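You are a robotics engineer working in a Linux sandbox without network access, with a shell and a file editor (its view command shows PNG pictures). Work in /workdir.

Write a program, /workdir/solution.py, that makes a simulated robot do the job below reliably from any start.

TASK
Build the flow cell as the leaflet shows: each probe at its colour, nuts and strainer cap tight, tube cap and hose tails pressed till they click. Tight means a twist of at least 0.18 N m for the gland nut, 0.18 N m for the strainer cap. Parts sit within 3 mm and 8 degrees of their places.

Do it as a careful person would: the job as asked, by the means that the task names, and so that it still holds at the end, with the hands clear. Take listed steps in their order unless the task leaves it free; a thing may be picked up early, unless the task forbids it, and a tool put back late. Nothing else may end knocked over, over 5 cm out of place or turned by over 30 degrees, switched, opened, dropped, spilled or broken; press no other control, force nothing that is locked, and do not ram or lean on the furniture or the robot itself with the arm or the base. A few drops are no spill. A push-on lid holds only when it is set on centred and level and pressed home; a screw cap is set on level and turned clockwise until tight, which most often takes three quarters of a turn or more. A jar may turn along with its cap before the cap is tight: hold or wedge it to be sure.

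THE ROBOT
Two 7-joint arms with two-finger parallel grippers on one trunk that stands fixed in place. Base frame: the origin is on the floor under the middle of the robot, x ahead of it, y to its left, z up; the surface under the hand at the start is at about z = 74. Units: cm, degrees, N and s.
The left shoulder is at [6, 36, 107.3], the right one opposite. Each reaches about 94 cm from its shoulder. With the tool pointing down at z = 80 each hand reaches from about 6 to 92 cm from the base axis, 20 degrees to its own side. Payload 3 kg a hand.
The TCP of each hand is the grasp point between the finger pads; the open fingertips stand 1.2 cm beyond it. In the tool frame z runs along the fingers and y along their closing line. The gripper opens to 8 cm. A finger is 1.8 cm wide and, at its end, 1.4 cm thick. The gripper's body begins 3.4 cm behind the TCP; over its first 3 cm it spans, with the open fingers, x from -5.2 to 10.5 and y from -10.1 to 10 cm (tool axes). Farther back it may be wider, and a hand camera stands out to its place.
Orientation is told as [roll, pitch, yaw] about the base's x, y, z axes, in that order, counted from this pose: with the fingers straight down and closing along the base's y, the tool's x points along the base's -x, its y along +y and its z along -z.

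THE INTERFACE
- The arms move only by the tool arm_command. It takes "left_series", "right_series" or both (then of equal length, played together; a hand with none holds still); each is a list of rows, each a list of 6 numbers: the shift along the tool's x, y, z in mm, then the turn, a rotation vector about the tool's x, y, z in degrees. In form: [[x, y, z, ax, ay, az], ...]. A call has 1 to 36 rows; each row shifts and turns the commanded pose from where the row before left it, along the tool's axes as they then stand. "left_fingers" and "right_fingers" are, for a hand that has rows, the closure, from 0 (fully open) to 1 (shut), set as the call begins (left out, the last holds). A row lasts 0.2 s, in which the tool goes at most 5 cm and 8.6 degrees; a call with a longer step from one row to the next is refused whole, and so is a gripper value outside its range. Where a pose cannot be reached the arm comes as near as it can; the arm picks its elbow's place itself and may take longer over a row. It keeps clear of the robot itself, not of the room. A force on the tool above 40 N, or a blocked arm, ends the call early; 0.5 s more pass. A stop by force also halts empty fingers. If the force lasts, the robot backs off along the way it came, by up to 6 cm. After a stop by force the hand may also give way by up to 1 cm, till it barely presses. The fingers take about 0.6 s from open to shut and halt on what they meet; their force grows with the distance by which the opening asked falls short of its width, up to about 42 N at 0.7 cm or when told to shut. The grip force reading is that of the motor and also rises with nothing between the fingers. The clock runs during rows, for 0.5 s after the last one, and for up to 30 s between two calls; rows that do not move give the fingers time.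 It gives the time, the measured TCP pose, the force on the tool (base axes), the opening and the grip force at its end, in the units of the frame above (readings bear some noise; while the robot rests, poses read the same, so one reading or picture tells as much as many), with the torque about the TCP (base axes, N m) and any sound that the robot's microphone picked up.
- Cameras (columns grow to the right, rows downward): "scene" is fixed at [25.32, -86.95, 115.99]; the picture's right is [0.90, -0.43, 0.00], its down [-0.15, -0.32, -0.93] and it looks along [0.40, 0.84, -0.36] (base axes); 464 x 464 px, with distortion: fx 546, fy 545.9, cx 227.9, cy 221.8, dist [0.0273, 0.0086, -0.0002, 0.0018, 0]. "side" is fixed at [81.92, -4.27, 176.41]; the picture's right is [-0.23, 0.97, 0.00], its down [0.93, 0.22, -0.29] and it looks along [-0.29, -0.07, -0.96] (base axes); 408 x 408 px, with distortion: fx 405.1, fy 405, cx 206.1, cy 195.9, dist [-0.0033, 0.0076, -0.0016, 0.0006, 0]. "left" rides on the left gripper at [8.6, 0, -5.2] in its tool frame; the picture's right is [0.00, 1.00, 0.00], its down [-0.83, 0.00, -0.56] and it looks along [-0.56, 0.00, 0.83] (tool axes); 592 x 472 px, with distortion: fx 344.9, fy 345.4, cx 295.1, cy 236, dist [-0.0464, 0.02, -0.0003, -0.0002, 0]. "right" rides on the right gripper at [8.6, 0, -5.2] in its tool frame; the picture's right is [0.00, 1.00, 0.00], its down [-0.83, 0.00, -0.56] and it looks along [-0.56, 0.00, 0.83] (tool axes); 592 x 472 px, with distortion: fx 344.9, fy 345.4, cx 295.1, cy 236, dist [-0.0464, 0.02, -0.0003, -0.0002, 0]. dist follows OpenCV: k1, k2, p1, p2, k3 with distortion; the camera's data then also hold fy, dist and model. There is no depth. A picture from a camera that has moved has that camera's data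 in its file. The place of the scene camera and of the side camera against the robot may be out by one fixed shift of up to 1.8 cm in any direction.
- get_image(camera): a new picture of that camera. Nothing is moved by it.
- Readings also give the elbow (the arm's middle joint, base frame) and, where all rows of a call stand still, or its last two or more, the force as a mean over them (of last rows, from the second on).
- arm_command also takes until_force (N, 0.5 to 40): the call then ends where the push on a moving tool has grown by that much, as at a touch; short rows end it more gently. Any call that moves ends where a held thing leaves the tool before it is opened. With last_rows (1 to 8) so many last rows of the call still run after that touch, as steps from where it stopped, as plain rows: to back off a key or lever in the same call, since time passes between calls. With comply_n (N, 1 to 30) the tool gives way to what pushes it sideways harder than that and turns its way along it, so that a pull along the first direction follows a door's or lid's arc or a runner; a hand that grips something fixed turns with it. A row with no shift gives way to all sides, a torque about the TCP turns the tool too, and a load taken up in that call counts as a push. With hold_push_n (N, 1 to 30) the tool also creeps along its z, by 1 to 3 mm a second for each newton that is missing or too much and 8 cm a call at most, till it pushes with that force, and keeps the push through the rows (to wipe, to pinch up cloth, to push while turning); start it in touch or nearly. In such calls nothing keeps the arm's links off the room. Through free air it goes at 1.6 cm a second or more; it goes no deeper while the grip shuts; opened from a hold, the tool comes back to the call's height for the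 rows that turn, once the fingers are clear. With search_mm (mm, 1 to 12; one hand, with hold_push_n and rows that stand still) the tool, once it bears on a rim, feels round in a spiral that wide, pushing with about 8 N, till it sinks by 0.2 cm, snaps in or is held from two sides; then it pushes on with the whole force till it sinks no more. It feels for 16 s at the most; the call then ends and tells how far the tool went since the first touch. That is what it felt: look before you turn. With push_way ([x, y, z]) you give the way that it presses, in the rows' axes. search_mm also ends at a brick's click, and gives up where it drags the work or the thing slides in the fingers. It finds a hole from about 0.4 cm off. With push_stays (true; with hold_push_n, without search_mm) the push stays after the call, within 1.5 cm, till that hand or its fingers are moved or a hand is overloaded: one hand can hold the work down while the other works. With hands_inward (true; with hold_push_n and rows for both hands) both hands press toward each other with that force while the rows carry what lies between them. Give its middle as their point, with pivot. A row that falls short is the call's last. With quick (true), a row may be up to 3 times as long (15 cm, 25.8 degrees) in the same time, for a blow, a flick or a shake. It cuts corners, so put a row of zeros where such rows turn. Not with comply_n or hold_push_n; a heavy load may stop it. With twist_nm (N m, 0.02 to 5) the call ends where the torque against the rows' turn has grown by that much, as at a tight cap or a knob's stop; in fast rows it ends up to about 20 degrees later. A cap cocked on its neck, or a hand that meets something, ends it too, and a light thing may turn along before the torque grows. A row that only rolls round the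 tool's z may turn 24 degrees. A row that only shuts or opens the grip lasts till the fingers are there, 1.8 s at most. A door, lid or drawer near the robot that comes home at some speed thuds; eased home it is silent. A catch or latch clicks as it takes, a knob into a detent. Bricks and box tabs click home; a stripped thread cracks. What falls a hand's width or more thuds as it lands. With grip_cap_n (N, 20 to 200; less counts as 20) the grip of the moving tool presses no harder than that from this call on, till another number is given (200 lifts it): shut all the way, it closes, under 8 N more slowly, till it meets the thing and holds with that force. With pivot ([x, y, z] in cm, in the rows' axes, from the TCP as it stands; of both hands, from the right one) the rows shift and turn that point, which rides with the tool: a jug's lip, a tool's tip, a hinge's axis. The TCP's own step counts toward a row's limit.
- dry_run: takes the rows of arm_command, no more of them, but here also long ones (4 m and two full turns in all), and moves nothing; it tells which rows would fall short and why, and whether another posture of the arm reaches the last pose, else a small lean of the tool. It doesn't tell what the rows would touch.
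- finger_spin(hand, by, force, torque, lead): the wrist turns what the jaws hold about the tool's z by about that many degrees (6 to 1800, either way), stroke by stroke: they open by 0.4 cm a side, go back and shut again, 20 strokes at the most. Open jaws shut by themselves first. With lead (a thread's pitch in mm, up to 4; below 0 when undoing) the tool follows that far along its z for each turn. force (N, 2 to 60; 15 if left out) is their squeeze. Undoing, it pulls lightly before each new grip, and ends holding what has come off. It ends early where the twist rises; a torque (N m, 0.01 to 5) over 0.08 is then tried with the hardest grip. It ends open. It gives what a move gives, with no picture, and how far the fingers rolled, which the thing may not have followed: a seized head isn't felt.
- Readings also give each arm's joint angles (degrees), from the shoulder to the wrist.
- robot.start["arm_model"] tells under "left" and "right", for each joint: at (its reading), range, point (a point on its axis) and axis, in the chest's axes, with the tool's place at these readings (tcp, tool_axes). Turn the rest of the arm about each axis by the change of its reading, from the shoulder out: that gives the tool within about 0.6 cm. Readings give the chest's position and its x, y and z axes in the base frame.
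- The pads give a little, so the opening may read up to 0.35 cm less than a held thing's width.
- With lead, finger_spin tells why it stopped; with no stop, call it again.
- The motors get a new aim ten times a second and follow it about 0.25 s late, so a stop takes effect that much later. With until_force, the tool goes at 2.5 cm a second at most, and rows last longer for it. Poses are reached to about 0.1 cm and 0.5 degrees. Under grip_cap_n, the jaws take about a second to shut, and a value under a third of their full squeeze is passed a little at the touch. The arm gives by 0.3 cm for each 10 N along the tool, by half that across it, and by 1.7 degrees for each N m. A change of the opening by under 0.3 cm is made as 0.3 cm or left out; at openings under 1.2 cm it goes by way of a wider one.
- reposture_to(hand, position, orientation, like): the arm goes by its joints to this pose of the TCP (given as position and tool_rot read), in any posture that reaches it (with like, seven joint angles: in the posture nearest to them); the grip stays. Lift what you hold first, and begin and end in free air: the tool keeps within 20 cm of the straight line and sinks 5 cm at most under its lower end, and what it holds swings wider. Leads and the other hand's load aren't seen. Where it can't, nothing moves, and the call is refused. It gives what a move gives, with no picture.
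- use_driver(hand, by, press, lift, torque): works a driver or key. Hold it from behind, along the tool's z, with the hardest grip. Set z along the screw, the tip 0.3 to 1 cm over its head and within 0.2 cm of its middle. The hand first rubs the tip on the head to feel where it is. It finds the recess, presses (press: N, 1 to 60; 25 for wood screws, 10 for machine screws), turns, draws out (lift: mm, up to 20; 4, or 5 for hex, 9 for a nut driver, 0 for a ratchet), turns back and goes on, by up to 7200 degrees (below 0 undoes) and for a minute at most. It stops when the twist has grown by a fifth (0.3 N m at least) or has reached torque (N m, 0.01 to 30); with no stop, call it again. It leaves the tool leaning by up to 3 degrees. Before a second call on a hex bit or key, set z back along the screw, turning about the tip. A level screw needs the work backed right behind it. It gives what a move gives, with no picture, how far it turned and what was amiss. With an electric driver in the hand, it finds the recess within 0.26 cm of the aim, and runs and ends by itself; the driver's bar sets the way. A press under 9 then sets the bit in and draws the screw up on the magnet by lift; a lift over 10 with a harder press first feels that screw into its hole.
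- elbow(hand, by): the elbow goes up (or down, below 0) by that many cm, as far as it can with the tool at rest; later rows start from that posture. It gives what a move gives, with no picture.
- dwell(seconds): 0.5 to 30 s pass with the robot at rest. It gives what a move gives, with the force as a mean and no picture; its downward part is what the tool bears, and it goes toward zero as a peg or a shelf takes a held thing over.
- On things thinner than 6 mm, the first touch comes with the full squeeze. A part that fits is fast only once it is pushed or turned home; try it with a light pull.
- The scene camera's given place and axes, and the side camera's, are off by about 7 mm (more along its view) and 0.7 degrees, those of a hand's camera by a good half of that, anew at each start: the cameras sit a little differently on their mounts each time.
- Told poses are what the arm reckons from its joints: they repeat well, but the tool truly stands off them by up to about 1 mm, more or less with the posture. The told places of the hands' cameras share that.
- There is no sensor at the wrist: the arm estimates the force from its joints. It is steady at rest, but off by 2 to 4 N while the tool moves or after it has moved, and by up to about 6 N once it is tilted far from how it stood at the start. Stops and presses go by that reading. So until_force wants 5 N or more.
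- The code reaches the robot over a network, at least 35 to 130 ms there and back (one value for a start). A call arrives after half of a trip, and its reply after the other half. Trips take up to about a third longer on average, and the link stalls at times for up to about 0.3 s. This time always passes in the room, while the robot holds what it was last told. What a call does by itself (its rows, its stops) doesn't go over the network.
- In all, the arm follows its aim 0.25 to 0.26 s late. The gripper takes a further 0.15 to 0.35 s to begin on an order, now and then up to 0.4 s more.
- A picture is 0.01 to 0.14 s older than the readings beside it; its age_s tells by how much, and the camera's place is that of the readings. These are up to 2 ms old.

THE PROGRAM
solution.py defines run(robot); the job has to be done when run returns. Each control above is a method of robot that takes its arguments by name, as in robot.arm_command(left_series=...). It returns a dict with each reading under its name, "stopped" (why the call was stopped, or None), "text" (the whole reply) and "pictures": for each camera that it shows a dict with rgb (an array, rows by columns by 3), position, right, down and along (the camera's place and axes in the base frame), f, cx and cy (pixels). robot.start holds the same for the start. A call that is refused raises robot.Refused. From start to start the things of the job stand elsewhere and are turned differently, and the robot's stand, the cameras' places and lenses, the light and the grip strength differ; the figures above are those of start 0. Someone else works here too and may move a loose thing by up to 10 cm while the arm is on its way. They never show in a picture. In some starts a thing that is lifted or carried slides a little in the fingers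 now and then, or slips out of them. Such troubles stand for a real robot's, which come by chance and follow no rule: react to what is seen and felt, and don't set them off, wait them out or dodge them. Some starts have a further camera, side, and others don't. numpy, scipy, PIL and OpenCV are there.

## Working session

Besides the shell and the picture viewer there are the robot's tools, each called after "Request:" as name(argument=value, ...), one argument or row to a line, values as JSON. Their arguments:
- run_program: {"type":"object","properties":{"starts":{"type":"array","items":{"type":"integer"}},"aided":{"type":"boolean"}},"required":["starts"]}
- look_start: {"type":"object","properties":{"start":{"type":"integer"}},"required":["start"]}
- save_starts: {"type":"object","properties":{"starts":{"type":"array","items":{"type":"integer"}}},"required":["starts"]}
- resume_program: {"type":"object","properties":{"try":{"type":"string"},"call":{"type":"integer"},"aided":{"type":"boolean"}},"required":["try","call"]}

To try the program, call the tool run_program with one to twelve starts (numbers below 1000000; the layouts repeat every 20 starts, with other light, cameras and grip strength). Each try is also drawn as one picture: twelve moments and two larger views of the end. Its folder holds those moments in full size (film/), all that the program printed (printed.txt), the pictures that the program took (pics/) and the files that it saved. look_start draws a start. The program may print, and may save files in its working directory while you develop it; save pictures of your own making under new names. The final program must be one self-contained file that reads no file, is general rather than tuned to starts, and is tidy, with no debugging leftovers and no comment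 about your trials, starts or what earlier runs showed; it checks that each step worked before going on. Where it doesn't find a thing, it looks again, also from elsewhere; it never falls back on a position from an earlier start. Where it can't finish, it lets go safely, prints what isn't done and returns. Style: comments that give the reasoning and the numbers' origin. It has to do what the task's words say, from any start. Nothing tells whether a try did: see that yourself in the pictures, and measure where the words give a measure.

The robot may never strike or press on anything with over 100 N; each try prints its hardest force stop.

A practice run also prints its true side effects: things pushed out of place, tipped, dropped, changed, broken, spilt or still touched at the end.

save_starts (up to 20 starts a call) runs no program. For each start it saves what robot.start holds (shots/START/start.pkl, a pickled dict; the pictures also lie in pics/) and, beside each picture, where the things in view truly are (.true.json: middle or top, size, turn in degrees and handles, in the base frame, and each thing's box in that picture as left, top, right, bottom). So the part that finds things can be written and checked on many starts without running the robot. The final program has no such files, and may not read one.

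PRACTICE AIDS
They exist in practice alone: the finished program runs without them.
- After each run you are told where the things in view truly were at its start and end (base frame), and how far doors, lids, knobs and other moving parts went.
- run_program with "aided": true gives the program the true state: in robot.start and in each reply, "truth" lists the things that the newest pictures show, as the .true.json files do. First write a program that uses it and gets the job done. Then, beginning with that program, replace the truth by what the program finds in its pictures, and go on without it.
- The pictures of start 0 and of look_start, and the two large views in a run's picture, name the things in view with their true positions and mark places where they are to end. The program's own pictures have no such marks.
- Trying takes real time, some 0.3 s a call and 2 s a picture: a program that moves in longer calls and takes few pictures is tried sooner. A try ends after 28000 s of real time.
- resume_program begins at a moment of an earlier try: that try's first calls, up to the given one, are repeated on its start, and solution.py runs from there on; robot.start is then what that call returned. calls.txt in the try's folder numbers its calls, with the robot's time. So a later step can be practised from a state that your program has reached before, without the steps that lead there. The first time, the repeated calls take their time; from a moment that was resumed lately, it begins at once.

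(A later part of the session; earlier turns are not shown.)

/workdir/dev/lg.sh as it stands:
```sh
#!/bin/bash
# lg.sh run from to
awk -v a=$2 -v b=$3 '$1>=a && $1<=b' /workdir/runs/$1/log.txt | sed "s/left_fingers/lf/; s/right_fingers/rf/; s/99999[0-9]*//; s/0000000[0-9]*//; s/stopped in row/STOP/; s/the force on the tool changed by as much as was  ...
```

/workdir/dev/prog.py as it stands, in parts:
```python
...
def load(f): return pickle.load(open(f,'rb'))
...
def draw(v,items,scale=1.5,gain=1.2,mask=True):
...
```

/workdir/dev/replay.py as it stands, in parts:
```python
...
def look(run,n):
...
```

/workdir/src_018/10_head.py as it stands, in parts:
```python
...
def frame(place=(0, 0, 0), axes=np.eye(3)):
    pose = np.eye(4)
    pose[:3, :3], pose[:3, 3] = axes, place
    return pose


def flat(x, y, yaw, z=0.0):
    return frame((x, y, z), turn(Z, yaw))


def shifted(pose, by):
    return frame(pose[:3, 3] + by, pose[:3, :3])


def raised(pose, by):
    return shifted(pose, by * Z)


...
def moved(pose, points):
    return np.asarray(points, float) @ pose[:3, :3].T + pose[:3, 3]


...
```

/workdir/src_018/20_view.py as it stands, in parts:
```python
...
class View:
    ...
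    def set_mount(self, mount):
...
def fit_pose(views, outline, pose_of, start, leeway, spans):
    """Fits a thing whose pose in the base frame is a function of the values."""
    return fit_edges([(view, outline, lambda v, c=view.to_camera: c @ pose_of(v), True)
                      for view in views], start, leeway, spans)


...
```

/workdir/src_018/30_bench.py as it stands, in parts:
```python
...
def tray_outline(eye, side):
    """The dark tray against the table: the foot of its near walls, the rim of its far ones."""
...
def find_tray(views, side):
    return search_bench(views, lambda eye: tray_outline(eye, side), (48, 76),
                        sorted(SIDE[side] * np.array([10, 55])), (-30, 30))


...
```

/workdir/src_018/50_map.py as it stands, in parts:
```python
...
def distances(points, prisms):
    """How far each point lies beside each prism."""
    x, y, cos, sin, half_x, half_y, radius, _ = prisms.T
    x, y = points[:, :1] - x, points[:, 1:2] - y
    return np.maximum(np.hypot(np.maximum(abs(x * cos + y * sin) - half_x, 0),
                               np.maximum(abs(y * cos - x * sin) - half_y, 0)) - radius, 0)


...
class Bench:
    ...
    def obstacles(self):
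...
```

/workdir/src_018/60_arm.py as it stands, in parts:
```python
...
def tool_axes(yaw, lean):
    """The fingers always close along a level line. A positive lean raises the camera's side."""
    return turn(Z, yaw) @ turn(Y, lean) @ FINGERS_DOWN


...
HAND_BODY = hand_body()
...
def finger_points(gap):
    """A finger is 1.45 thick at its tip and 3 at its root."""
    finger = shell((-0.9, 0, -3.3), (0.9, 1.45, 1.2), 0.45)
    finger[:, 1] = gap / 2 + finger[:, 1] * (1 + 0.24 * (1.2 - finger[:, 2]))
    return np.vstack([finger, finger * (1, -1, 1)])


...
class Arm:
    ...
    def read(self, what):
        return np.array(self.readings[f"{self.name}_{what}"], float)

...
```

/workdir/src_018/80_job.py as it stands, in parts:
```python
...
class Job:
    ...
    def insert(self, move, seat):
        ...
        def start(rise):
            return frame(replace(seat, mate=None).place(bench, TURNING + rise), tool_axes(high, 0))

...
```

```bash
cd /workdir; grep -n ">>\|!!" runs/018_start204/log.txt | sed 's/^[0-9]*://' | cut -c1-150 | awk '$1<420'
```

```text
   0    0.0 >> survey 0
  31   69.1 >> search           
  31   69.1 >> fetch [1.3 left [54.79 10.18 76.08] [-0.  0.] gap2.9] the seal at probe port 1
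  40  111.2 >> insert [1.5 left [67.2   0.1  81.15] [-45.   0.] gap2.9] the seal at probe port 1
  48  122.2 >> inspect the seal at probe port 1
  49  122.2 >> fetch [29.6 left [75.1   8.3  75.65] [-21.   0.] gap2.8] the seal at probe port 2
  57  138.1 !! fetch the hand met something on its way down to the seal
  57  138.1 >> review [75.08  8.33 74.91]
  64  152.9 >> fetch [31.3 left [75.08  8.31 75.65] [-20.   0.] gap2.8] the seal at probe port 2
  71  170.8 !! fetch the hand met something on its way down to the seal
  71  170.8 >> review [75.08  8.32 74.92]
  78  185.6 >> fetch [32.8 left [75.09  8.31 75.65] [-20.   0.] gap2.8] the seal at probe port 2
  85  203.3 !! fetch the hand met something on its way down to the seal
  85  203.3 >> review [75.08  8.34 74.9 ]
  92  217.9 >> fetch [11.5 left [73.16 23.03 81.6 ] [-30.   0.] gap2.7] None
 101  232.9 >> put_down left
 106  243.2 >> fetch [3.6 left [74.07 26.23 76.81] [-105.   12.] gap2.9] the seal at probe port 2
 115  258.6 !! fetch the seal slipped out of the left hand
 115  258.6 >> review [74.04 26.34 89.4 ]
 121  268.4 >> fetch [32.6 left [74.97 24.91 76.51] [ 50. -12.] gap2.8] the seal at probe port 2
 132  287.9 >> put_down left
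 137  327.6 >> fetch [13.8 left [72.   45.4  75.63] [-90. -27.] gap2.9] the seal at probe port 2
 149  346.6 >> put_down left
 155  358.9 >> fetch [1.1 left [ 48.   -12.    75.97] [-60.   0.] gap2.9] the seal at probe port 2
 165  372.8 >> insert [0.3 left [67.28 -5.87 81.08] [-60.   1.] gap2.9] the seal at probe port 2
 175  386.9 >> inspect the seal at probe port 2
 176  386.9 >> search 
 176  386.9 >> review [70.  0. 74.]
 183  400.7 >> review [50.  0. 74.]
 189  414.7 >> review [ 70. -25.  74.]
 196  430.8 >> review [ 50. -25.  74.]
 202  444.3 >> review [70. 25. 74.]
 209  462.6 >> review [50. 25. 74.]
 215  475.0 >> review [ 70. -50.  74.]
 222  488.2 >> review [ 50. -50.  74.]
 228  500.8 >> review [70. 50. 74.]
 235  515.2 >> review [50. 50. 74.]
 241  526.6 >> search 
 241  526.6 >> review [50. 50. 74.]
 247  538.2 >> review [70. 50. 74.]
 253  550.1 >> review [50. 25. 74.]
 259  562.7 >> fetch [11.5 left [73.19 16.06 81.57] [-30.   0.] gap2.7] None
 268  581.4 >> put_down left
 273  592.0 >> fetch [16.9 left [75.36  8.63 75.91] [-83. -24.] gap2.4] the seal at probe port 3
 287  618.6 >> put_down left
 292  636.3 >> fetch [1.9 left [72.   45.   75.97] [-15.   0.] gap2.9] the seal at probe port 3
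 302  649.5 >> insert [2.4 left [ 67.37 -11.84  81.15] [-60.   1.] gap2.9] the seal at probe port 3
 310  661.8 >> inspect the seal at probe port 3
 311  661.8 >> fetch [0.7 left [48.06 -0.   81.07] [-60.   0.] gap2.7] the blue probe at probe port 1
 321  674.9 >> insert [0.3 left [67.15  0.13 83.45] [-45.   0.] gap2.7] the blue probe at probe port 1
 329  688.5 >> inspect the blue probe at probe port 1
 330  688.5 >> fetch [0.7 left [ 48. -12.  81.] [-75.   0.] gap2.7] the yellow probe at probe port 2
 338  700.2 !! fetch the yellow probe slipped out of the left hand
 338  700.2 >> review [ 47.92 -11.97  89.64]
 344  710.6 >> fetch [0.9 left [ 47.99 -11.96  81.04] [-105.    0.] gap2.7] the yellow probe at probe port 2
 353  725.6 >> insert [0.3 left [67.26 -5.82 83.46] [-60.   1.] gap2.7] the yellow probe at probe port 2
 361  739.5 >> inspect the yellow probe at probe port 2
 362  739.5 >> fetch [1.5 left [73.16 30.08 81.59] [-30.   0.] gap2.7] the red probe at probe port 3
 371  752.0 >> insert [1.1 left [ 67.37 -11.85  83.39] [-60.   0.] gap2.7] the red probe at probe port 3
 379  766.5 >> inspect the red probe at probe port 3
 380  766.5 >> fetch [2.1 left [66.63 23.03 77.21] [-30.   0.] gap4.4] the nut at probe port 1
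 389  779.4 >> insert [1.5 left [67.15  0.12 83.34] [-45.  -0.] gap4.4] the nut at probe port 1
 396  791.6 >> inspect the nut at probe port 1
 397  791.6 >> tighten the nut at probe port 1
```

```bash
cd /workdir; dev/lg.sh 018_start204 55 118 170
```

```text
 55 132.2 look left [75.1 8.32 80.67]
 55 132.2 = relocate <seal [74.95 7.54 74.92] ax[ 0.16 0.99 -0.02] sh0.80>
 56 135.6 l 3 {lf: 0.65} [75.01 8.26 78.98] [ -0.2 0.1 -21.4] F [ 0.1 -0.1 1.9] T 0.09 g 2.96 0.0 
 57 138.1 l 8 {uf: 10} [75.03 8.27 76.26] [ 0. 0.2 -21.3] F [-0.1 0.3 4.3] T 0.1 g 2.96 0.4 STOP 8 touch
 57 138.1 = lower 0.71
 57 138.1 !! fetch the hand met something on its way down to the seal
 57 138.1 >> review [75.08 8.33 74.91]
 58 139.3 l 3 [74.95 8.25 88.26] [ -0.2 0.2 -21.3] F [ 0.5 -0.3 0.5] T 0.06 g 2.96 0.1 
 59 144.4 l 22 [74.4 8.28 94.8 ] [ 0.1 12.3 179.7] F [ 0.1 0. -0.5] T -0.14 g 2.96 0.0 
 60 144.4 look left [74.47 8.32 94.9 ]
 61 147.7 l 12 [74.09 8.78 94.8 ] [ -0.2 12.1 -104.9] F [ 1.3 0.2 -0.4] T -0.08 g 2.96 0.1 
 62 147.7 look left [74.16 8.83 94.89]
 63 152.9 l 22 [73.65 7.83 94.85] [ 0.3 12.3 59.9] F [1.5 0.7 0.6] T 0.12 g 2.96 0.1 
 64 152.9 look left [73.71 7.88 94.94]
 64 152.9 = relocate <yellow probe [73.21 16.04 74.57] ax[-0. 0. 1.] sh0.65>
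 64 152.9 = relocate <nut [66.61 23.07 74.55] ax[-0.01 -0.01 1. ] sh0.87>
 64 152.9 = relocate <nut [66.59 30.06 74.54] ax[-0. 0. 1.] sh0.87>
 64 152.9 = relocate <nut [65.29 13.28 74.55] ax[-0. -0.01 1. ] sh0.81>
 64 152.9 = find_parts <seal [74.96 7.52 74.87] ax[0.14 0.99 0.01] sh0.81>
 64 152.9 = find_parts 
 64 152.9 >> fetch [31.3 left [75.08 8.31 75.65] [-20. 0.] gap2.8] the seal at probe port 2
 65 160.9 l 21 [75.03 6. 88.59] [ -0.1 12.2 -90. ] F [ 0.6 -0.4 0.9] T 0.08 g 2.96 0.1 
 66 160.9 look left [75.09 6.05 88.68]
 67 163.6 l 9 {lf: 0.65} [75.02 8.34 88.3 ] [ -0.1 0.1 -20.2] F [0.3 0.1 0.6] T -0.09 g 2.96 0.1 
 68 165.0 l 4 {lf: 0.65} [75.02 8.21 80.52] [ -0.1 0. -20.3] F [0.3 0.3 0.2] T 0.02 g 2.96 0.2 
 69 165.0 look left [75.08 8.26 80.62]
 69 165.0 = relocate <seal [75.22 9.11 74.89] ax[-0.18 -0.98 0.03] sh0.81>
 70 168.3 l 3 {lf: 0.65} [74.99 8.33 79.01] [ -0.1 -0.1 -22.2] F [0.9 0.2 0.6] T 0.02 g 2.96 0.1 
 71 170.8 l 8 {uf: 10} [75.02 8.38 76.26] [ 0. -0.1 -22.2] F [ 0. -0.1 2.6] T 0.06 g 2.96 0.1 STOP 8 touch
 71 170.8 = lower 0.73
 71 170.8 !! fetch the hand met something on its way down to the seal
 71 170.8 >> review [75.08 8.32 74.92]
 72 172.1 l 3 [75.02 8.36 88.25] [ -0.1 0. -22.2] F [1. 0. 0.5] T 0.03 g 2.96 0.1 
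 73 177.1 l 22 [74.6 8.21 94.74] [ 0.1 11.8 179.9] F [ 0.4 -0.9 1. ] T -0.06 g 2.96 0.0 
 74 177.1 look left [74.67 8.26 94.85]
 75 180.4 l 12 [74.09 8.84 94.83] [ 0.1 11.9 -104.9] F [0.4 0.1 0.1] T 0.03 g 2.96 0.1 
 76 180.4 look left [74.15 8.89 94.93]
 77 185.6 l 22 [73.63 7.74 94.85] [ 0.4 12.1 59.9] F [0.6 0.6 1.2] T 0.05 g 2.96 0.1 
 78 185.6 look left [73.69 7.79 94.95]
 78 185.6 = relocate <yellow probe [73.22 16.01 74.56] ax[-0. 0.01 1. ] sh0.66>
 78 185.6 = relocate <nut [66.63 23.06 74.56] ax[-0. -0.01 1. ] sh0.86>
 78 185.6 = relocate <nut [66.6 30.05 74.54] ax[0. 0. 1.] sh0.84>
 78 185.6 = relocate <nut [65.31 13.28 74.57] ax[-0. -0.01 1. ] sh0.82>
 78 185.6 = find_parts <seal [74.98 7.51 74.92] ax[0.14 0.99 0.01] sh0.79>
 78 185.6 = find_parts 
 78 185.6 >> fetch [32.8 left [75.09 8.31 75.65] [-20. 0.] gap2.8] the seal at probe port 2
 79 193.5 l 21 [74.99 5.97 88.53] [ -0.1 12. -90.1] F [ 0.6 -0.3 0.9] T 0.06 g 2.96 0.1 
 80 193.5 look left [75.05 6.03 88.62]
 81 196.2 l 9 {lf: 0.65} [75.02 8.34 88.43] [ 0. -0.3 -19.9] F [ 0.8 -0.9 0.5] T 0.06 g 2.96 0.0 
 82 197.6 l 4 {lf: 0.65} [75.06 8.32 80.54] [ 0. -0.3 -20.2] F [0.2 0.3 0.9] T -0.05 g 2.96 0.1 
 83 197.6 look left [75.12 8.38 80.63]
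 83 197.6 = relocate <seal [75.25 9.12 74.89] ax[-0.21 -0.98 0.02] sh0.75>
 84 200.8 l 3 {lf: 0.65} [75.03 8.26 79.06] [ 0.1 0.4 -23.8] F [-0.2 -0.1 1.1] T -0.05 g 2.96 0.0 
 85 203.3 l 8 {uf: 10} [75.03 8.26 76.22] [ 0.2 0.5 -23.8] F [1. 0. 3.] T 0.07 g 2.96 0.1 STOP 8 touch
 85 203.3 = lower 0.67
 85 203.3 !! fetch the hand met something on its way down to the seal
 85 203.3 >> review [75.08 8.34 74.9 ]
 86 204.6 l 3 [74.93 8.38 88.27] [ -0.4 0.1 -23.8] F [0.6 0.9 0.9] T 0.05 g 2.96 0.0 
 87 209.5 l 21 [74.4 8.32 94.83] [ 0.4 12.2 -180. ] F [-0.6 -0.4 -0.3] T -0.02 g 2.96 0.1 
 88 209.5 look left [74.47 8.37 94.93]
 89 212.7 l 12 [74.1 8.89 94.8 ] [ 0.1 12.2 -105.2] F [0. 0.1 1. ] T -0.05 g 2.96 0.1 
 90 212.7 look left [74.16 8.94 94.9 ]
 91 217.9 l 22 [73.65 7.82 94.85] [ 0.3 12.3 60.3] F [1.3 0.3 0.3] T 0.0 g 2.96 0.1 
 92 217.9 look left [73.72 7.87 94.94]
 92 217.9 = relocate <yellow probe [73.24 16.03 74.57] ax[-0.01 0. 1. ] sh0.66>
 92 217.9 = relocate <nut [66.63 23.07 74.58] ax[-0. -0.01 1. ] sh0.85>
 92 217.9 = relocate <nut [66.61 30.03 74.59] ax[ 0.01 -0. 1. ] sh0.84>
 92 217.9 = relocate <nut [65.32 13.29 74.58] ax[ 0. -0.01 1. ] sh0.80>
 92 217.9 = find_parts 
 92 217.9 = find_parts 
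 92 217.9 >> fetch [11.5 left [73.16 23.03 81.6 ] [-30. 0.] gap2.7] None
 93 223.2 l 11 {lf: 0.6625} [73.02 22.93 88.39] [ -0.1 -0.2 -30.4] F [ 1.2 -0.6 0.5] T 0.11 g 2.65 0.1 
 94 224.5 l 3 {lf: 0.6625} [73.03 22.92 86.47] [ -0.1 -0.1 -30.2] F [0.4 0. 0.9] T -0.02 g 2.65 0.1 
 95 224.5 look left [73.1 22.97 86.57]
 95 224.5 = relocate <blue probe [73.13 23.11 74.58] ax[-0. -0. 1.] sh0.55>
 96 226.2 l 3 {lf: 0.6625} [73.04 23.08 85.02] [ -0.1 0.3 -29.7] F [ 1. -0.3 0.9] T -0.01 g 2.65 0.0 
 97 228.5 l 8 {uf: 10} [73.02 23.04 81.39] [ -0.1 0.3 -29.7] F [ 1.1 -0.4 0.9] T 0.25 g 2.65 0.0 
 97 228.5 = lower 0.00
 98 229.8 l 1 {cap: 200, lf: 1.0} [73.02 23.04 81.42] [ -0.1 0.3 -29.7] F [ 0.8 -0.5 1.3] T 0.24 g 1.48 37.9 
 99 231.8 l 7 [73.03 23.05 94.01] [ -0.2 0.4 -29.7] F [ 1.1 -0.4 1.1] T 0.01 g 1.48 38.4 
 100 232.9 l 2 [73.03 23.05 94.03] [ -0.1 0.3 -29.7] F [1.2 0.2 1. ] T -0.01 g 1.48 37.7 
 101 232.9 look left [73.1 23.1 94.14]
 101 232.9 = refit_held <blue probe [-0.09 0. 6.98] ax[ 0.01 0. -1. ] sh0.83>
 101 232.9 >> put_down left
 102 235.7 l 9 [47.88 0.05 94.14] [ 0.2 0.5 -60.3] F [1. 0.2 0.6] T 0.07 g 1.48 38.2 
 103 237.3 l 5 [47.93 0.01 82.86] [ 0.2 0.5 -60.3] F [1.1 0.7 2. ] T 0.04 g 1.48 38.8 
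 104 240.8 l 13 {uf: 6} [47.95 -0.01 80.93] [ 0.1 0.5 -60.3] F [1.1 0. 0.9] T 0.08 g 1.48 38.1 STOP 13 touch
 104 240.8 = lower 0.47
 105 242.0 l 1 {lf: 0.6625} [47.95 -0.01 80.93] [ 0.2 0.5 -60.3] F [0.8 0.3 1. ] T 0.08 g 2.69 0.1 
 106 243.2 l 3 [47.87 0.02 83.92] [ 0.1 0.5 -60.2] F [ 0.4 0. -0.2] T -0.13 g 2.69 0.1 
 106 243.2 >> fetch [3.6 left [74.07 26.23 76.81] [-105. 12.] gap2.9] the seal at probe port 2
 107 244.2 l 1 [47.91 0.05 88.35] [ 0.2 0.4 -60.3] F [ 0.7 -1. 0.1] T -0.07 g 2.69 0.0 
 108 247.4 l 9 {lf: 0.6375} [73.85 26.15 88.54] [ -0.3 12.1 -105. ] F [ 0. -1. 1.7] T -0.01 g 2.96 0.0 
 109 249.7 l 4 {lf: 0.6375} [73.83 26.32 81.7 ] [ -0.3 12. -104.9] F [-0.1 -0.8 2.1] T 0.05 g 2.96 0.1 
 110 249.7 look left [73.91 26.38 81.82]
 110 249.7 = relocate <seal [74.1 26.44 74.67] ax[-0.01 0.01 1. ] sh0.84>
 111 251.2 l 3 {lf: 0.6375} [73.95 26.27 80.24] [ 0.2 12. -104.8] F [0. 0.6 1.6] T 0.12 g 2.96 0.1 
 112 253.4 l 8 {uf: 10} [74.05 26.27 76.7 ] [ 0.2 12. -104.8] F [ 0.9 -1.1 1.3] T 0.22 g 2.96 0.1 
 112 253.4 = lower 0.00
 113 255.1 l 1 {cap: 20, lf: 1.0} [74.04 26.26 76.73] [ 0.2 12. -104.8] F [ 0.8 -0.5 0.9] T 0.19 g 1.64 17.6 
 114 257.2 l 7 [73.96 26.27 89.29] [ 0. 12. -105.] F [ 0.1 -0.4 0.2] T -0.11 g 0.0 0.1 STOP 7 the held thing left the tool; the commanded pose is now the measured one 
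 115 258.6 l 4 [73.97 26.27 89.28] [ 0.1 12. -105. ] F [ 0.2 -0.2 -0.2] T -0.11 g 0.0 0.0 
 115 258.6 !! fetch the seal slipped out of the left hand
 115 258.6 >> review [74.04 26.34 89.4 ]
 116 260.9 l 8 [74.44 26.53 94.84] [ -0.2 12. -149.8] F [ 1.3 -1. 0.3] T -0.02 g 0.0 0.1 
 117 260.9 look left [74.52 26.6 94.95]
 118 265.2 l 17 [73.49 26.6 94.8 ] [ -0.1 11.7 -30.1] F [ 1.7 -0.5 1.4] T 0.05 g 0.0 0.0 
```

```bash
cd /workdir; dev/lg.sh 018_start204 0 31 170 | grep "="; cat > /tmp/q.py <<'E'
import sys; sys.path.insert(0,'/workdir/dev')
from replay import *
v=look('018_start204',55); b=v.bench; v2=look('018_start204',52 if False else 66)
print(b.trays,b.leaflet)
it=[(lambda e:tray_outline(e,'left'),b.trays['left']),(leaflet_outline,b.leaflet)]
cv2.imwrite('/workdir/v/q.png',np.hstack([draw(v,it,1.5,mask=False),draw(v2,it,1.5,mask=False)]))
tool=frame((75.08,8.32,76.26),tool_axes(-21.3,0)); pr=b.obstacles()
for nm,pts in (('body',HAND_BODY),('fing',finger_points(3.0))):
    P_=moved(tool,pts); d=np.hypot(distances(P_,pr),np.maximum(P_[:,2:]-pr[:,-1],0)); i,j=np.unravel_index(d.argmin(),d.shape); print(nm,d.min(),pts[i],P_[i],pr[j])
tool=raised(tool,-.65)
for nm,pts in (('body',HAND_BODY),('fing',finger_points(2.8))):
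    P_=moved(tool,pts); d=np.hypot(distances(P_,pr[1:]),np.maximum(P_[:,2:]-pr[1:,-1],0)); i,j=np.unravel_index(d.argmin(),d.shape); print(nm,d.min(),pts[i],P_[i],pr[1+j])
E
python3 /tmp/q.py
```

```text
 18 27.9 = find_leaflet fit[ 85.29 -16.03 14. ] sh0.66
 18 27.9 = find_block fit[ 65.54 -6.53 -89.27] sh0.85
 18 27.9 = find_block fit[ 65.43 -6.11 -89.45] sh0.86
 18 27.9 = find_block fit[ 66.05 -6.12 -88.95] sh0.83
 18 27.9 = find_block fit[ 66.09 -6.31 -88.84] sh0.79
 18 27.9 = calibrate [ 8.24 0.23 -4.87] fit[ 66.35 -5.93 -88.95 0. 0.23 0.14 0.54 -0.79 0.28 -0.34] sh0.90
 18 27.9 = calibrate [ 8.55 0.17 -4.83] fit[ 66.35 -5.94 -89. -0.02 0.17 -0.14 0.39 -0.66 0.17 0.08] sh0.92
 18 27.9 = calibrate [ 8.24 0.23 -4.88] fit[ 66.35 -5.93 -88.95 0. 0.23 0.14 0.53 -0.79 0.28 -0.35] sh0.90
 18 27.9 = calibrate [ 8.55 0.17 -4.83] fit[ 66.35 -5.94 -89. -0.02 0.17 -0.14 0.39 -0.66 0.17 0.08] sh0.92
 18 27.9 = calibrate [ 8.24 0.23 -4.88] fit[ 66.35 -5.93 -88.95 0. 0.23 0.14 0.54 -0.79 0.28 -0.35] sh0.90
 18 27.9 = calibrate [ 8.55 0.17 -4.83] fit[ 66.35 -5.94 -89. -0.02 0.17 -0.14 0.39 -0.66 0.17 0.08] sh0.92
 18 27.9 = calibrate [ 8.24 0.23 -4.88] fit[ 66.35 -5.93 -88.94 0. 0.23 0.14 0.53 -0.79 0.29 -0.35] sh0.90
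 18 27.9 = calibrate [ 8.55 0.17 -4.83] fit[ 66.35 -5.94 -89. -0.02 0.17 -0.14 0.39 -0.66 0.17 0.08] sh0.92
 24 54.6 = calibrate [ 8.54 0.15 -4.84] fit[ 66.31 -5.9 -88.9 -0.04 0.15 -0.13 0.39 -0.58 0.27 -0.01] sh0.90
 31 69.1 = calibrate [ 8.21 0.22 -4.91] fit[ 66.26 -5.89 -88.94 -0.11 0.22 0.18 0.52 -0.55 0.35 -0.34] sh0.86
 31 69.1 = find_leaflet fit[ 85.54 -15.66 14.08] sh0.93
 31 69.1 = find_tray fit[66.76 23.61 -0.02] sh0.50
 31 69.1 = find_tray fit[ 64.33 -37.99 -4.98] sh0.75
 31 69.1 = label_colours blue yellow red
 31 69.1 = find_parts <blue probe [73.18 23.04 74.6 ] ax[-0. -0. 1.] sh0.60> <yellow probe [73.18 16. 74.63] ax[-0. 0.01 1. ] sh0.61> <red probe [73.18 30.06 74.58] ax[ 0
 31 69.1 = find_parts 
{'left': array([[ 1.  ,  0.  ,  0.  , 66.76],
       [-0.  ,  1.  ,  0.  , 23.61],
       [ 0.  ,  0.  ,  1.  ,  0.  ],
       [ 0.  ,  0.  ,  0.  ,  1.  ]]), 'right': array([[  1.  ,   0.09,   0.  ,  64.33],
       [ -0.09,   1.  ,   0.  , -37.99],
       [  0.  ,   0.  ,   1.  ,   0.  ],
       [  0.  ,   0.  ,   0.  ,   1.  ]])} [[  0.97  -0.24   0.    85.54]
 [  0.24   0.97   0.   -15.66]
 [  0.     0.     1.     0.  ]
 [  0.     0.     0.     1.  ]]
body 1.0895765757126608 [  2.1 -10.2  -3.4] [69.42 -0.42 79.66] [67.15  0.16  0.02 -1.    0.    0.    1.25 79.8 ]
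fing 0.45769689526683677 [0.9  2.95 1.2 ] [75.31 11.4  75.06] [66.75 12.01  1.   -0.   10.25  0.15  0.   75.1 ]
body 0.5100000000000051 [  2.1 -10.2  -3.4] [69.42 -0.42 79.01] [67.26 -5.84  0.02 -1.   14.1   2.4   0.   78.5 ]
fing 0.33346450801632643 [0.9  3.16 0.3 ] [75.39 11.59 75.31] [66.75 12.01  1.   -0.   10.25  0.15  0.   75.1 ]
```

View /workdir/v/q.png

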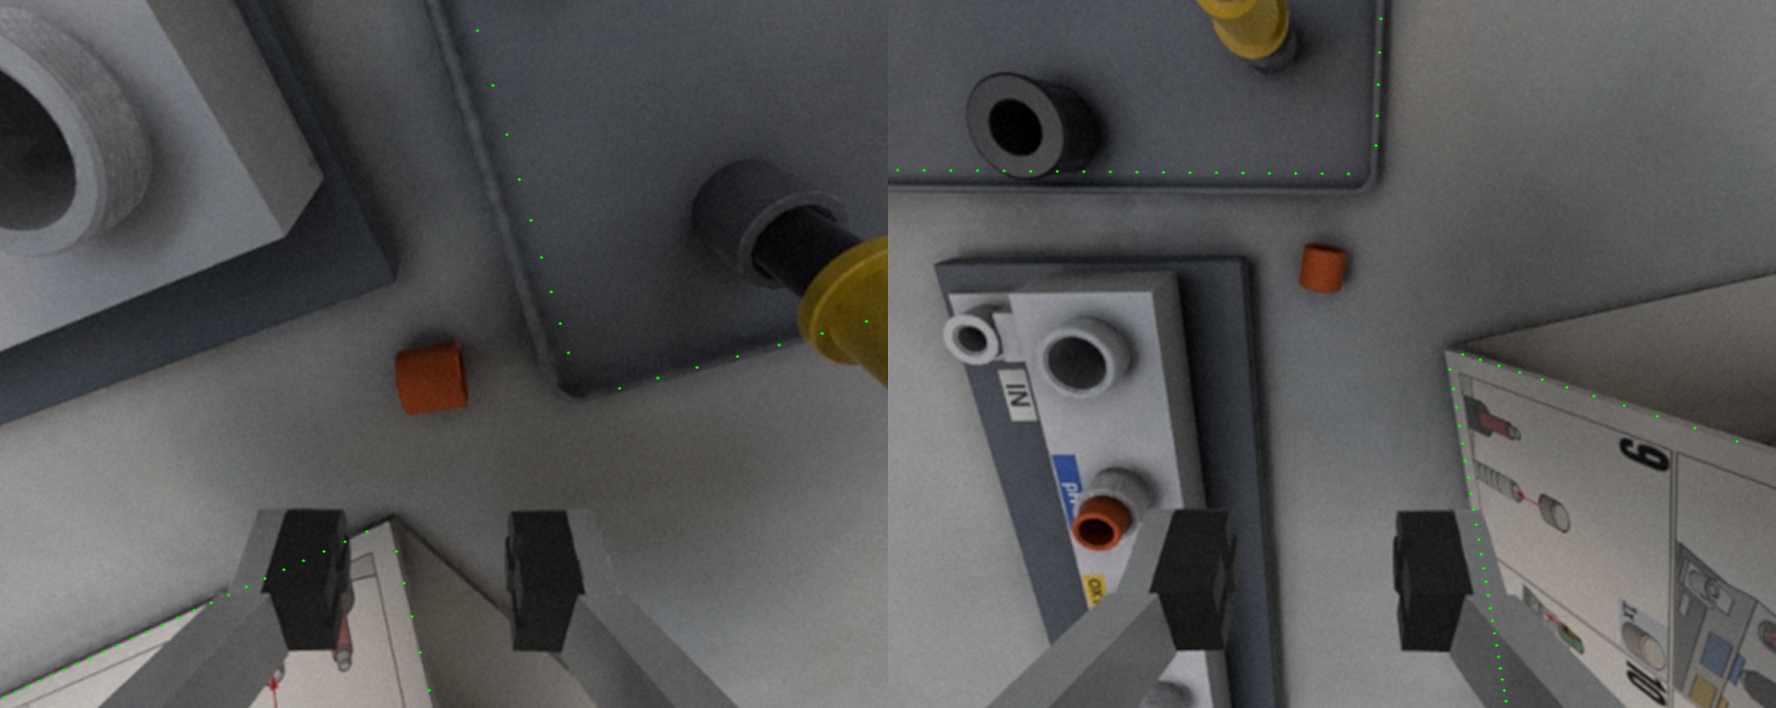

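```bash
cd /workdir; cat > dev/t58.py <<'E'
import glob,re,numpy as np
for f in sorted(glob.glob('/workdir/runs/01[2-9]*/log.txt')+glob.glob('/workdir/runs/02*/log.txt')):
    s=open(f).read(); T=re.findall(r"find_tray fit\[([^\]]*)\] sh([\d.]+)",s)
    if len(T)<2: continue
    l=[x for x in s.split('\n') if '= find_parts <' in x][0]
    P=[np.array(m.split(),float) for m in re.findall(r"probe \[([^\]]*)\]",l)]
    t=np.array(T[-2][0].split(),float); a=np.radians(t[2]); c=np.mean(P,0)[:2]-6.6*np.array([np.cos(a),np.sin(a)])
    print(f.split('/')[3],t,T[-2][1],(t[:2]-c).round(2),len(P),'   ',T[-1], re.findall(r"find_leaflet fit\[([^\]]*)\] sh([\d.]+)",s)[-1][1])
E
python3 dev/t58.py
cat > /tmp/q.py <<'E'
import sys; sys.path.insert(0,'/workdir/dev')
from replay import *
R='018_start204'; ns=sorted(int(f[-7:-3]) for f in glob.glob(f'/workdir/runs/{R}/look*.pk')); print(ns[:16])
w=look(R,55); b=w.bench; vs=[look(R,k) for k in ns[:3]]
for v in vs: v.tool=shifted(v.tool,load(f'/workdir/runs/{R}/look0055.pk')['offset']); v.set_mount(w.mount)
it=[(lambda e:tray_outline(e,'left'),b.trays['left']),(lambda e:tray_outline(e,'left'),flat(66.58,23.04,0),(0,0,255))]
cv2.imwrite('/workdir/v/q.png',np.vstack([np.hstack([draw(v,it,1.6,1.6,mask=False) for v in vs[:2]]),np.hstack([draw(v,it,1.6,1.6,mask=False) for v in (vs[2],vs[2])])]))
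print(find_tray(vs,'left')); print(fit_pose(vs,lambda e:tray_outline(e,'left'),lambda v:flat(*v),(66.58,23.04,0),(.5,.5,2),(4,3,2)))
E
python3 /tmp/q.py
```

```text
[3, 5, 7, 9, 12, 14, 16, 18, 20, 22, 24, 27, 29, 31, 34, 40]
Fit(values=array([66.76, 23.61, -0.02]), found=123.58942499547945, seen=np.float64(248.0))
Fit(values=array([66.76, 22.98, -0.01]), found=131.21822776798317, seen=np.float64(246.0))Traceback (most recent call last):
  File "/workdir/dev/t58.py", line 5, in <module>
    l=[x for x in s.split('\n') if '= find_parts <' in x][0]
      ~~~~~~~~~~~~~~~~~~~~~~~~~~~~~~~~~~~~~~~~~~~~~~~~~~~^^^
IndexError: list index out of range
```

View /workdir/v/q.png

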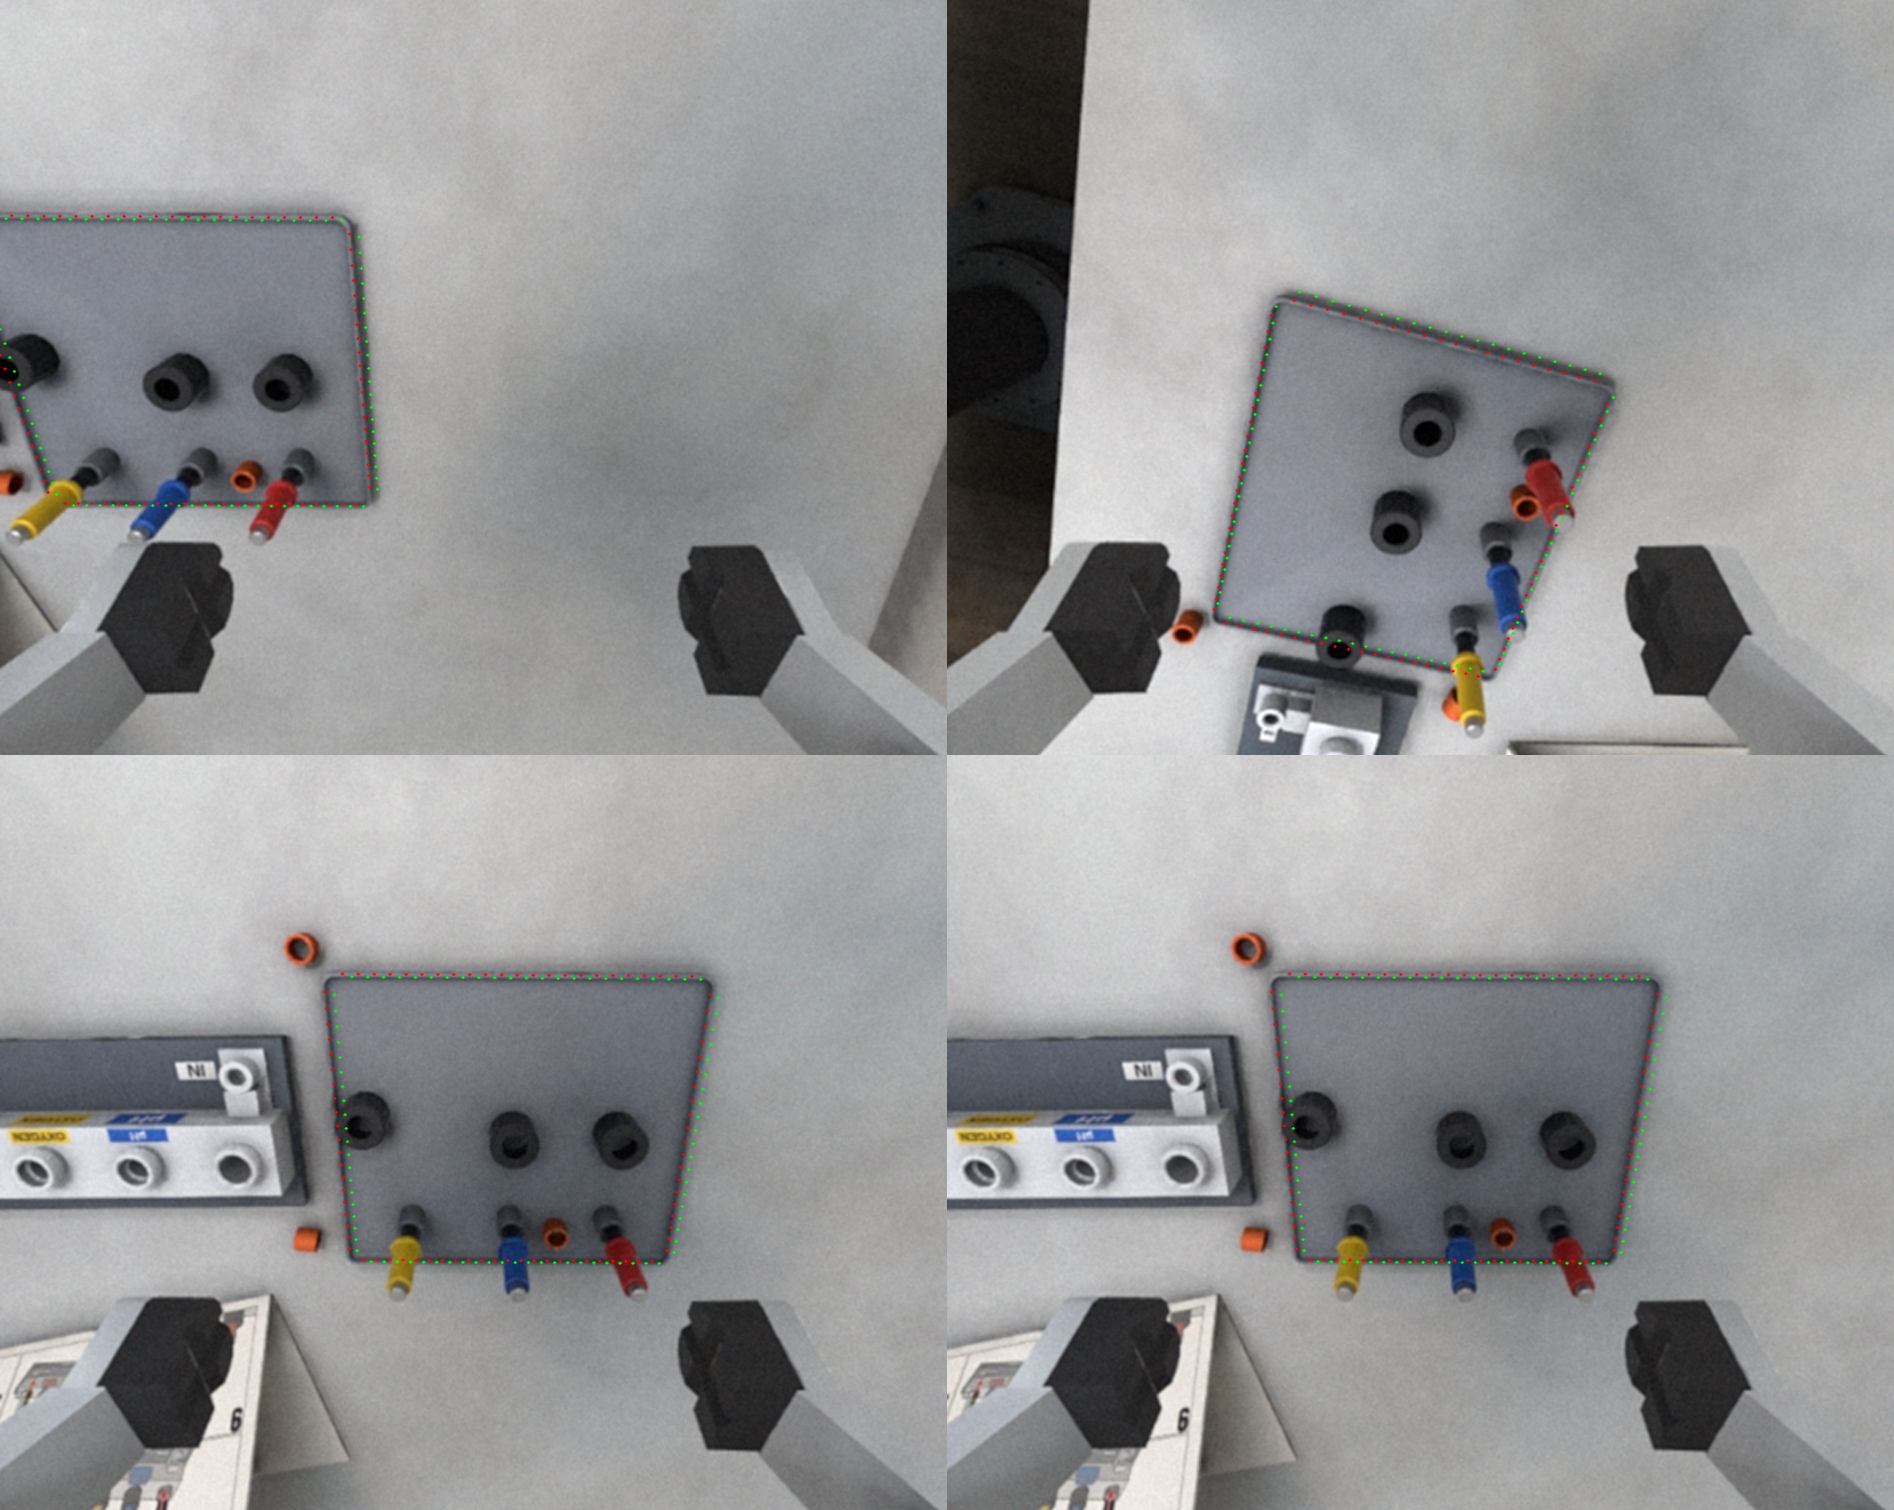

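```bash
cd /workdir; sed -i "s/    l=\[x for x in s.split('\\\\n') if '= find_parts <' in x\]\[0\]/    l=([x for x in s.split('\\\\n') if '= find_parts <' in x]+[''])[0]\n    if not l: continue/" dev/t58.py; python3 dev/t58.py; python3 - <<'E'
import pickle
for t in pickle.load(open('/workdir/data/20/start.pk','rb'))['truth']: print(t['name'],t['centre'],t.get('size'),t.get('turn'),[k for k in t])
E
```

```text
014_start101 [62.41 32.71  3.06] 0.80 [ 0.03 -0.  ] 3     (' 63.87 -27.11   4.22', '0.64') 0.88
014_start106 [66.55 33.01 -0.07] 0.65 [0.23 0.02] 3     (' 66.47 -26.81   0.04', '0.54') 0.84
014_start108 [61.02 23.69 -2.95] 0.58 [0.09 0.62] 3     (' 59.73 -35.76  -7.14', '0.78') 0.89
014_start110 [61.12 36.84 -0.25] 0.69 [-0.   -0.02] 3     (' 58.71 -18.05   0.48', '0.64') 0.91
014_start111 [61.61 23.67  0.16] 0.57 [0.12 0.51] 3     (' 61.57 -36.84   0.1 ', '0.73') 0.79
014_start112 [61.42 23.51 -0.08] 0.56 [0.06 0.6 ] 3     (' 60.93 -36.12  -3.82', '0.74') 0.91
014_start114 [63.1  22.93  1.72] 0.57 [ 0.03 -0.11] 3     (' 61.59 -37.33 -13.89', '0.78') 0.83
014_start116 [61.55 32.9   0.1 ] 0.61 [ 0.03 -0.06] 3     (' 60.18 -27.63  -1.14', '0.74') 0.77
015_start120 [61.49 23.06  0.13] 0.60 [0.06 0.02] 3     (' 63.58 -38.51 -10.27', '0.79') 0.80
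015_start122 [60.68 21.75  0.65] 0.57 [ 0.03 -0.3 ] 3     (' 61.8  -39.56   3.52', '0.71') 0.76
015_start123 [66.69 22.9   0.17] 0.56 [ 0.18 -0.07] 3     (' 68.52 -36.82   2.35', '0.64') 0.94
015_start133 [66.65 43.03  0.14] 0.69 [ 0.17 -0.  ] 3     (' 66.7  -16.92  -0.  ', '0.58') 0.92
015_start135 [68.32 29.   -2.66] 0.61 [ 0.25 -0.09] 3     (' 68.58 -30.04 -13.14', '0.64') 0.91
015_start137 [61.54 22.13 -1.83] 0.54 [0.09 0.52] 3     (' 62.43 -38.17  -1.34', '0.78') 0.83
015_start138 [66.66 22.84 -0.09] 0.53 [ 0.16 -0.03] 3     (' 67.34 -37.39   9.01', '0.68') 0.83
015_start139 [61.55 33.08  0.1 ] 0.81 [-0.    0.01] 3     (' 62.35 -27.61   1.93', '0.61') 0.89
016_start124 [66.53 23.61  0.19] 0.53 [0.17 0.57] 3     (' 64.17 -38.06  -4.73', '0.70') 0.91
016_start125 [6.15e+01 2.77e+01 6.00e-02] 0.69 [ 0.07 -0.1 ] 3     (' 58.99 -32.61   1.84', '0.72') 0.84
016_start127 [59.71 32.7  -4.29] 0.69 [ 0.08 -0.04] 3     (' 63.03 -24.76  -4.11', '0.34') 0.82
016_start129 [6.161e+01 3.799e+01 6.000e-02] 0.76 [ 0.02 -0.05] 3     (' 63.61 -25.49   9.3 ', '0.61') 0.84
016_start140 [61.48 22.99  0.08] 0.59 [0.08 0.05] 3     (' 63.54 -38.48 -10.54', '0.73') 0.75
016_start141 [62.37 32.72  3.07] 0.73 [0.03 0.  ] 3     (' 63.83 -27.04   4.42', '0.64') 0.82
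016_start146 [66.65 33.02  0.12] 0.70 [ 0.17 -0.02] 3     (' 66.65 -26.88  -0.05', '0.62') 0.89
016_start152 [61.46 23.65 -0.15] 0.51 [0.04 0.56] 3     (' 61.02 -35.99  -3.94', '0.76') 0.87
017_start162 [60.75 21.65  0.63] 0.52 [ 0.12 -0.21] 3     (' 61.88 -39.74   4.29', '0.64') 0.77
017_start163 [ 6.669e+01  2.296e+01 -6.000e-02] 0.59 [ 0.16 -0.09] 3     (' 68.53 -36.81   2.2 ', '0.65') 0.91
017_start165 [6.160e+01 2.803e+01 3.000e-02] 0.70 [-0.   -0.06] 3     (' 59.07 -32.44   2.13', '0.81') 0.85
017_start168 [61.15 23.75 -2.69] 0.50 [0.21 0.47] 3     (' 59.83 -35.69  -7.02', '0.74') 0.88
017_start171 [61.41 22.68  0.16] 0.67 [ 0.05 -0.23] 3     (' 61.4  -37.05   0.2 ', '0.64') 0.89
017_start174 [62.89 23.16  1.64] 0.62 [0.09 0.02] 3     (' 61.35 -37.21 -13.67', '0.75') 0.92
017_start177 [61.45 22.19 -1.89] 0.51 [0.11 0.54] 3     (' 62.4  -38.12  -1.11', '0.83') 0.90
017_start179 [6.155e+01 3.298e+01 3.000e-02] 0.80 [ 0.07 -0.02] 3     (' 62.3  -27.67   2.  ', '0.76') 0.88
018_start202 [60.67 21.8   0.58] 0.59 [ 0.07 -0.23] 3     (' 61.76 -39.55   3.73', '0.77') 0.89
018_start203 [ 6.655e+01  2.286e+01 -1.000e-02] 0.60 [ 0.16 -0.11] 3     (' 68.35 -36.84   2.21', '0.74') 0.95
018_start204 [ 6.676e+01  2.361e+01 -2.000e-02] 0.50 [0.18 0.57] 3     (' 64.33 -37.99  -4.98', '0.75') 0.93
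018_start205 [61.39 27.97  0.19] 0.76 [ 0.06 -0.08] 3     (' 58.88 -32.45   1.95', '0.74') 0.80
018_start207 [59.74 32.82 -4.39] 0.72 [ 0.05 -0.02] 3     (' 63.27 -23.46  -4.1 ', '0.58') 0.91
018_start209 [61.64 38.03  0.12] 0.66 [ 0.05 -0.02] 3     (' 63.57 -25.46   9.19', '0.59') 0.83
018_start211 [6.156e+01 2.283e+01 6.000e-02] 0.60 [ 0.04 -0.24] 3     (' 61.54 -36.9   -0.09', '0.78') 0.88
018_start214 [63.07 22.79  1.8 ] 0.54 [ 0.11 -0.17] 3     (' 61.37 -37.39 -13.73', '0.83') 0.82
flow cell block [61.1, -15.4, 76.9] [29.0, 12.0, 5.8] None ['name', 'centre', 'size', 'yaw', 'tilt', 'foot_top_z']
probe seal [73.4, 14.3, 74.8] [1.7, 1.7, 1.6] None ['name', 'centre', 'size', 'yaw', 'tilt', 'foot_top_z']
acidity probe [68.1, 23.0, 78.9] [2.0, 2.0, 8.9] None ['name', 'centre', 'size', 'yaw', 'tilt', 'foot_top_z']
probe seal [73.3, 20.2, 74.8] [1.7, 1.7, 1.6] None ['name', 'centre', 'size', 'yaw', 'tilt', 'foot_top_z']
oxygen probe [68.1, 16.0, 78.9] [2.0, 2.0, 8.9] None ['name', 'centre', 'size', 'yaw', 'tilt', 'foot_top_z']
probe seal [50.1, 14.3, 74.8] [1.7, 1.7, 1.6] None ['name', 'centre', 'size', 'yaw', 'tilt', 'foot_top_z']
conductivity probe [68.1, 30.0, 78.9] [2.0, 2.0, 8.9] None ['name', 'centre', 'size', 'yaw', 'tilt', 'foot_top_z']
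strainer screen [56.8, -46.7, 77.2] [1.8, 1.8, 5.4] None ['name', 'centre', 'size', 'yaw', 'tilt', 'foot_top_z']
sight tube [70.0, -39.7, 79.3] [2.0, 2.0, 9.6] None ['name', 'centre', 'size', 'yaw', 'tilt', 'foot_top_z']
meter float [62.7, -41.8, 75.4] [1.1, 1.1, 1.8] None ['name', 'centre', 'size', 'yaw', 'tilt', 'foot_top_z']
gland nut [53.4, 24.8, 75.8] [3.2, 3.2, 2.6] None ['name', 'centre', 'size', 'yaw', 'tilt', 'foot_top_z']
gland nut [61.5, 23.0, 75.8] [3.2, 3.2, 2.6] None ['name', 'centre', 'size', 'yaw', 'tilt', 'foot_top_z']
gland nut [61.5, 16.0, 75.8] [3.2, 3.2, 2.6] None ['name', 'centre', 'size', 'yaw', 'tilt', 'foot_top_z']
strainer cap [64.4, -34.1, 76.1] [3.4, 3.4, 3.2] None ['name', 'centre', 'size', 'yaw', 'tilt', 'foot_top_z']
tube cap [66.7, -47.7, 75.2] [2.7, 2.7, 1.5] None ['name', 'centre', 'size', 'yaw', 'tilt', 'foot_top_z']
hose tail [57.5, -27.5, 75.4] [1.8, 1.8, 4.4] None ['name', 'centre', 'size', 'yaw', 'tilt', 'foot_top_z']
```

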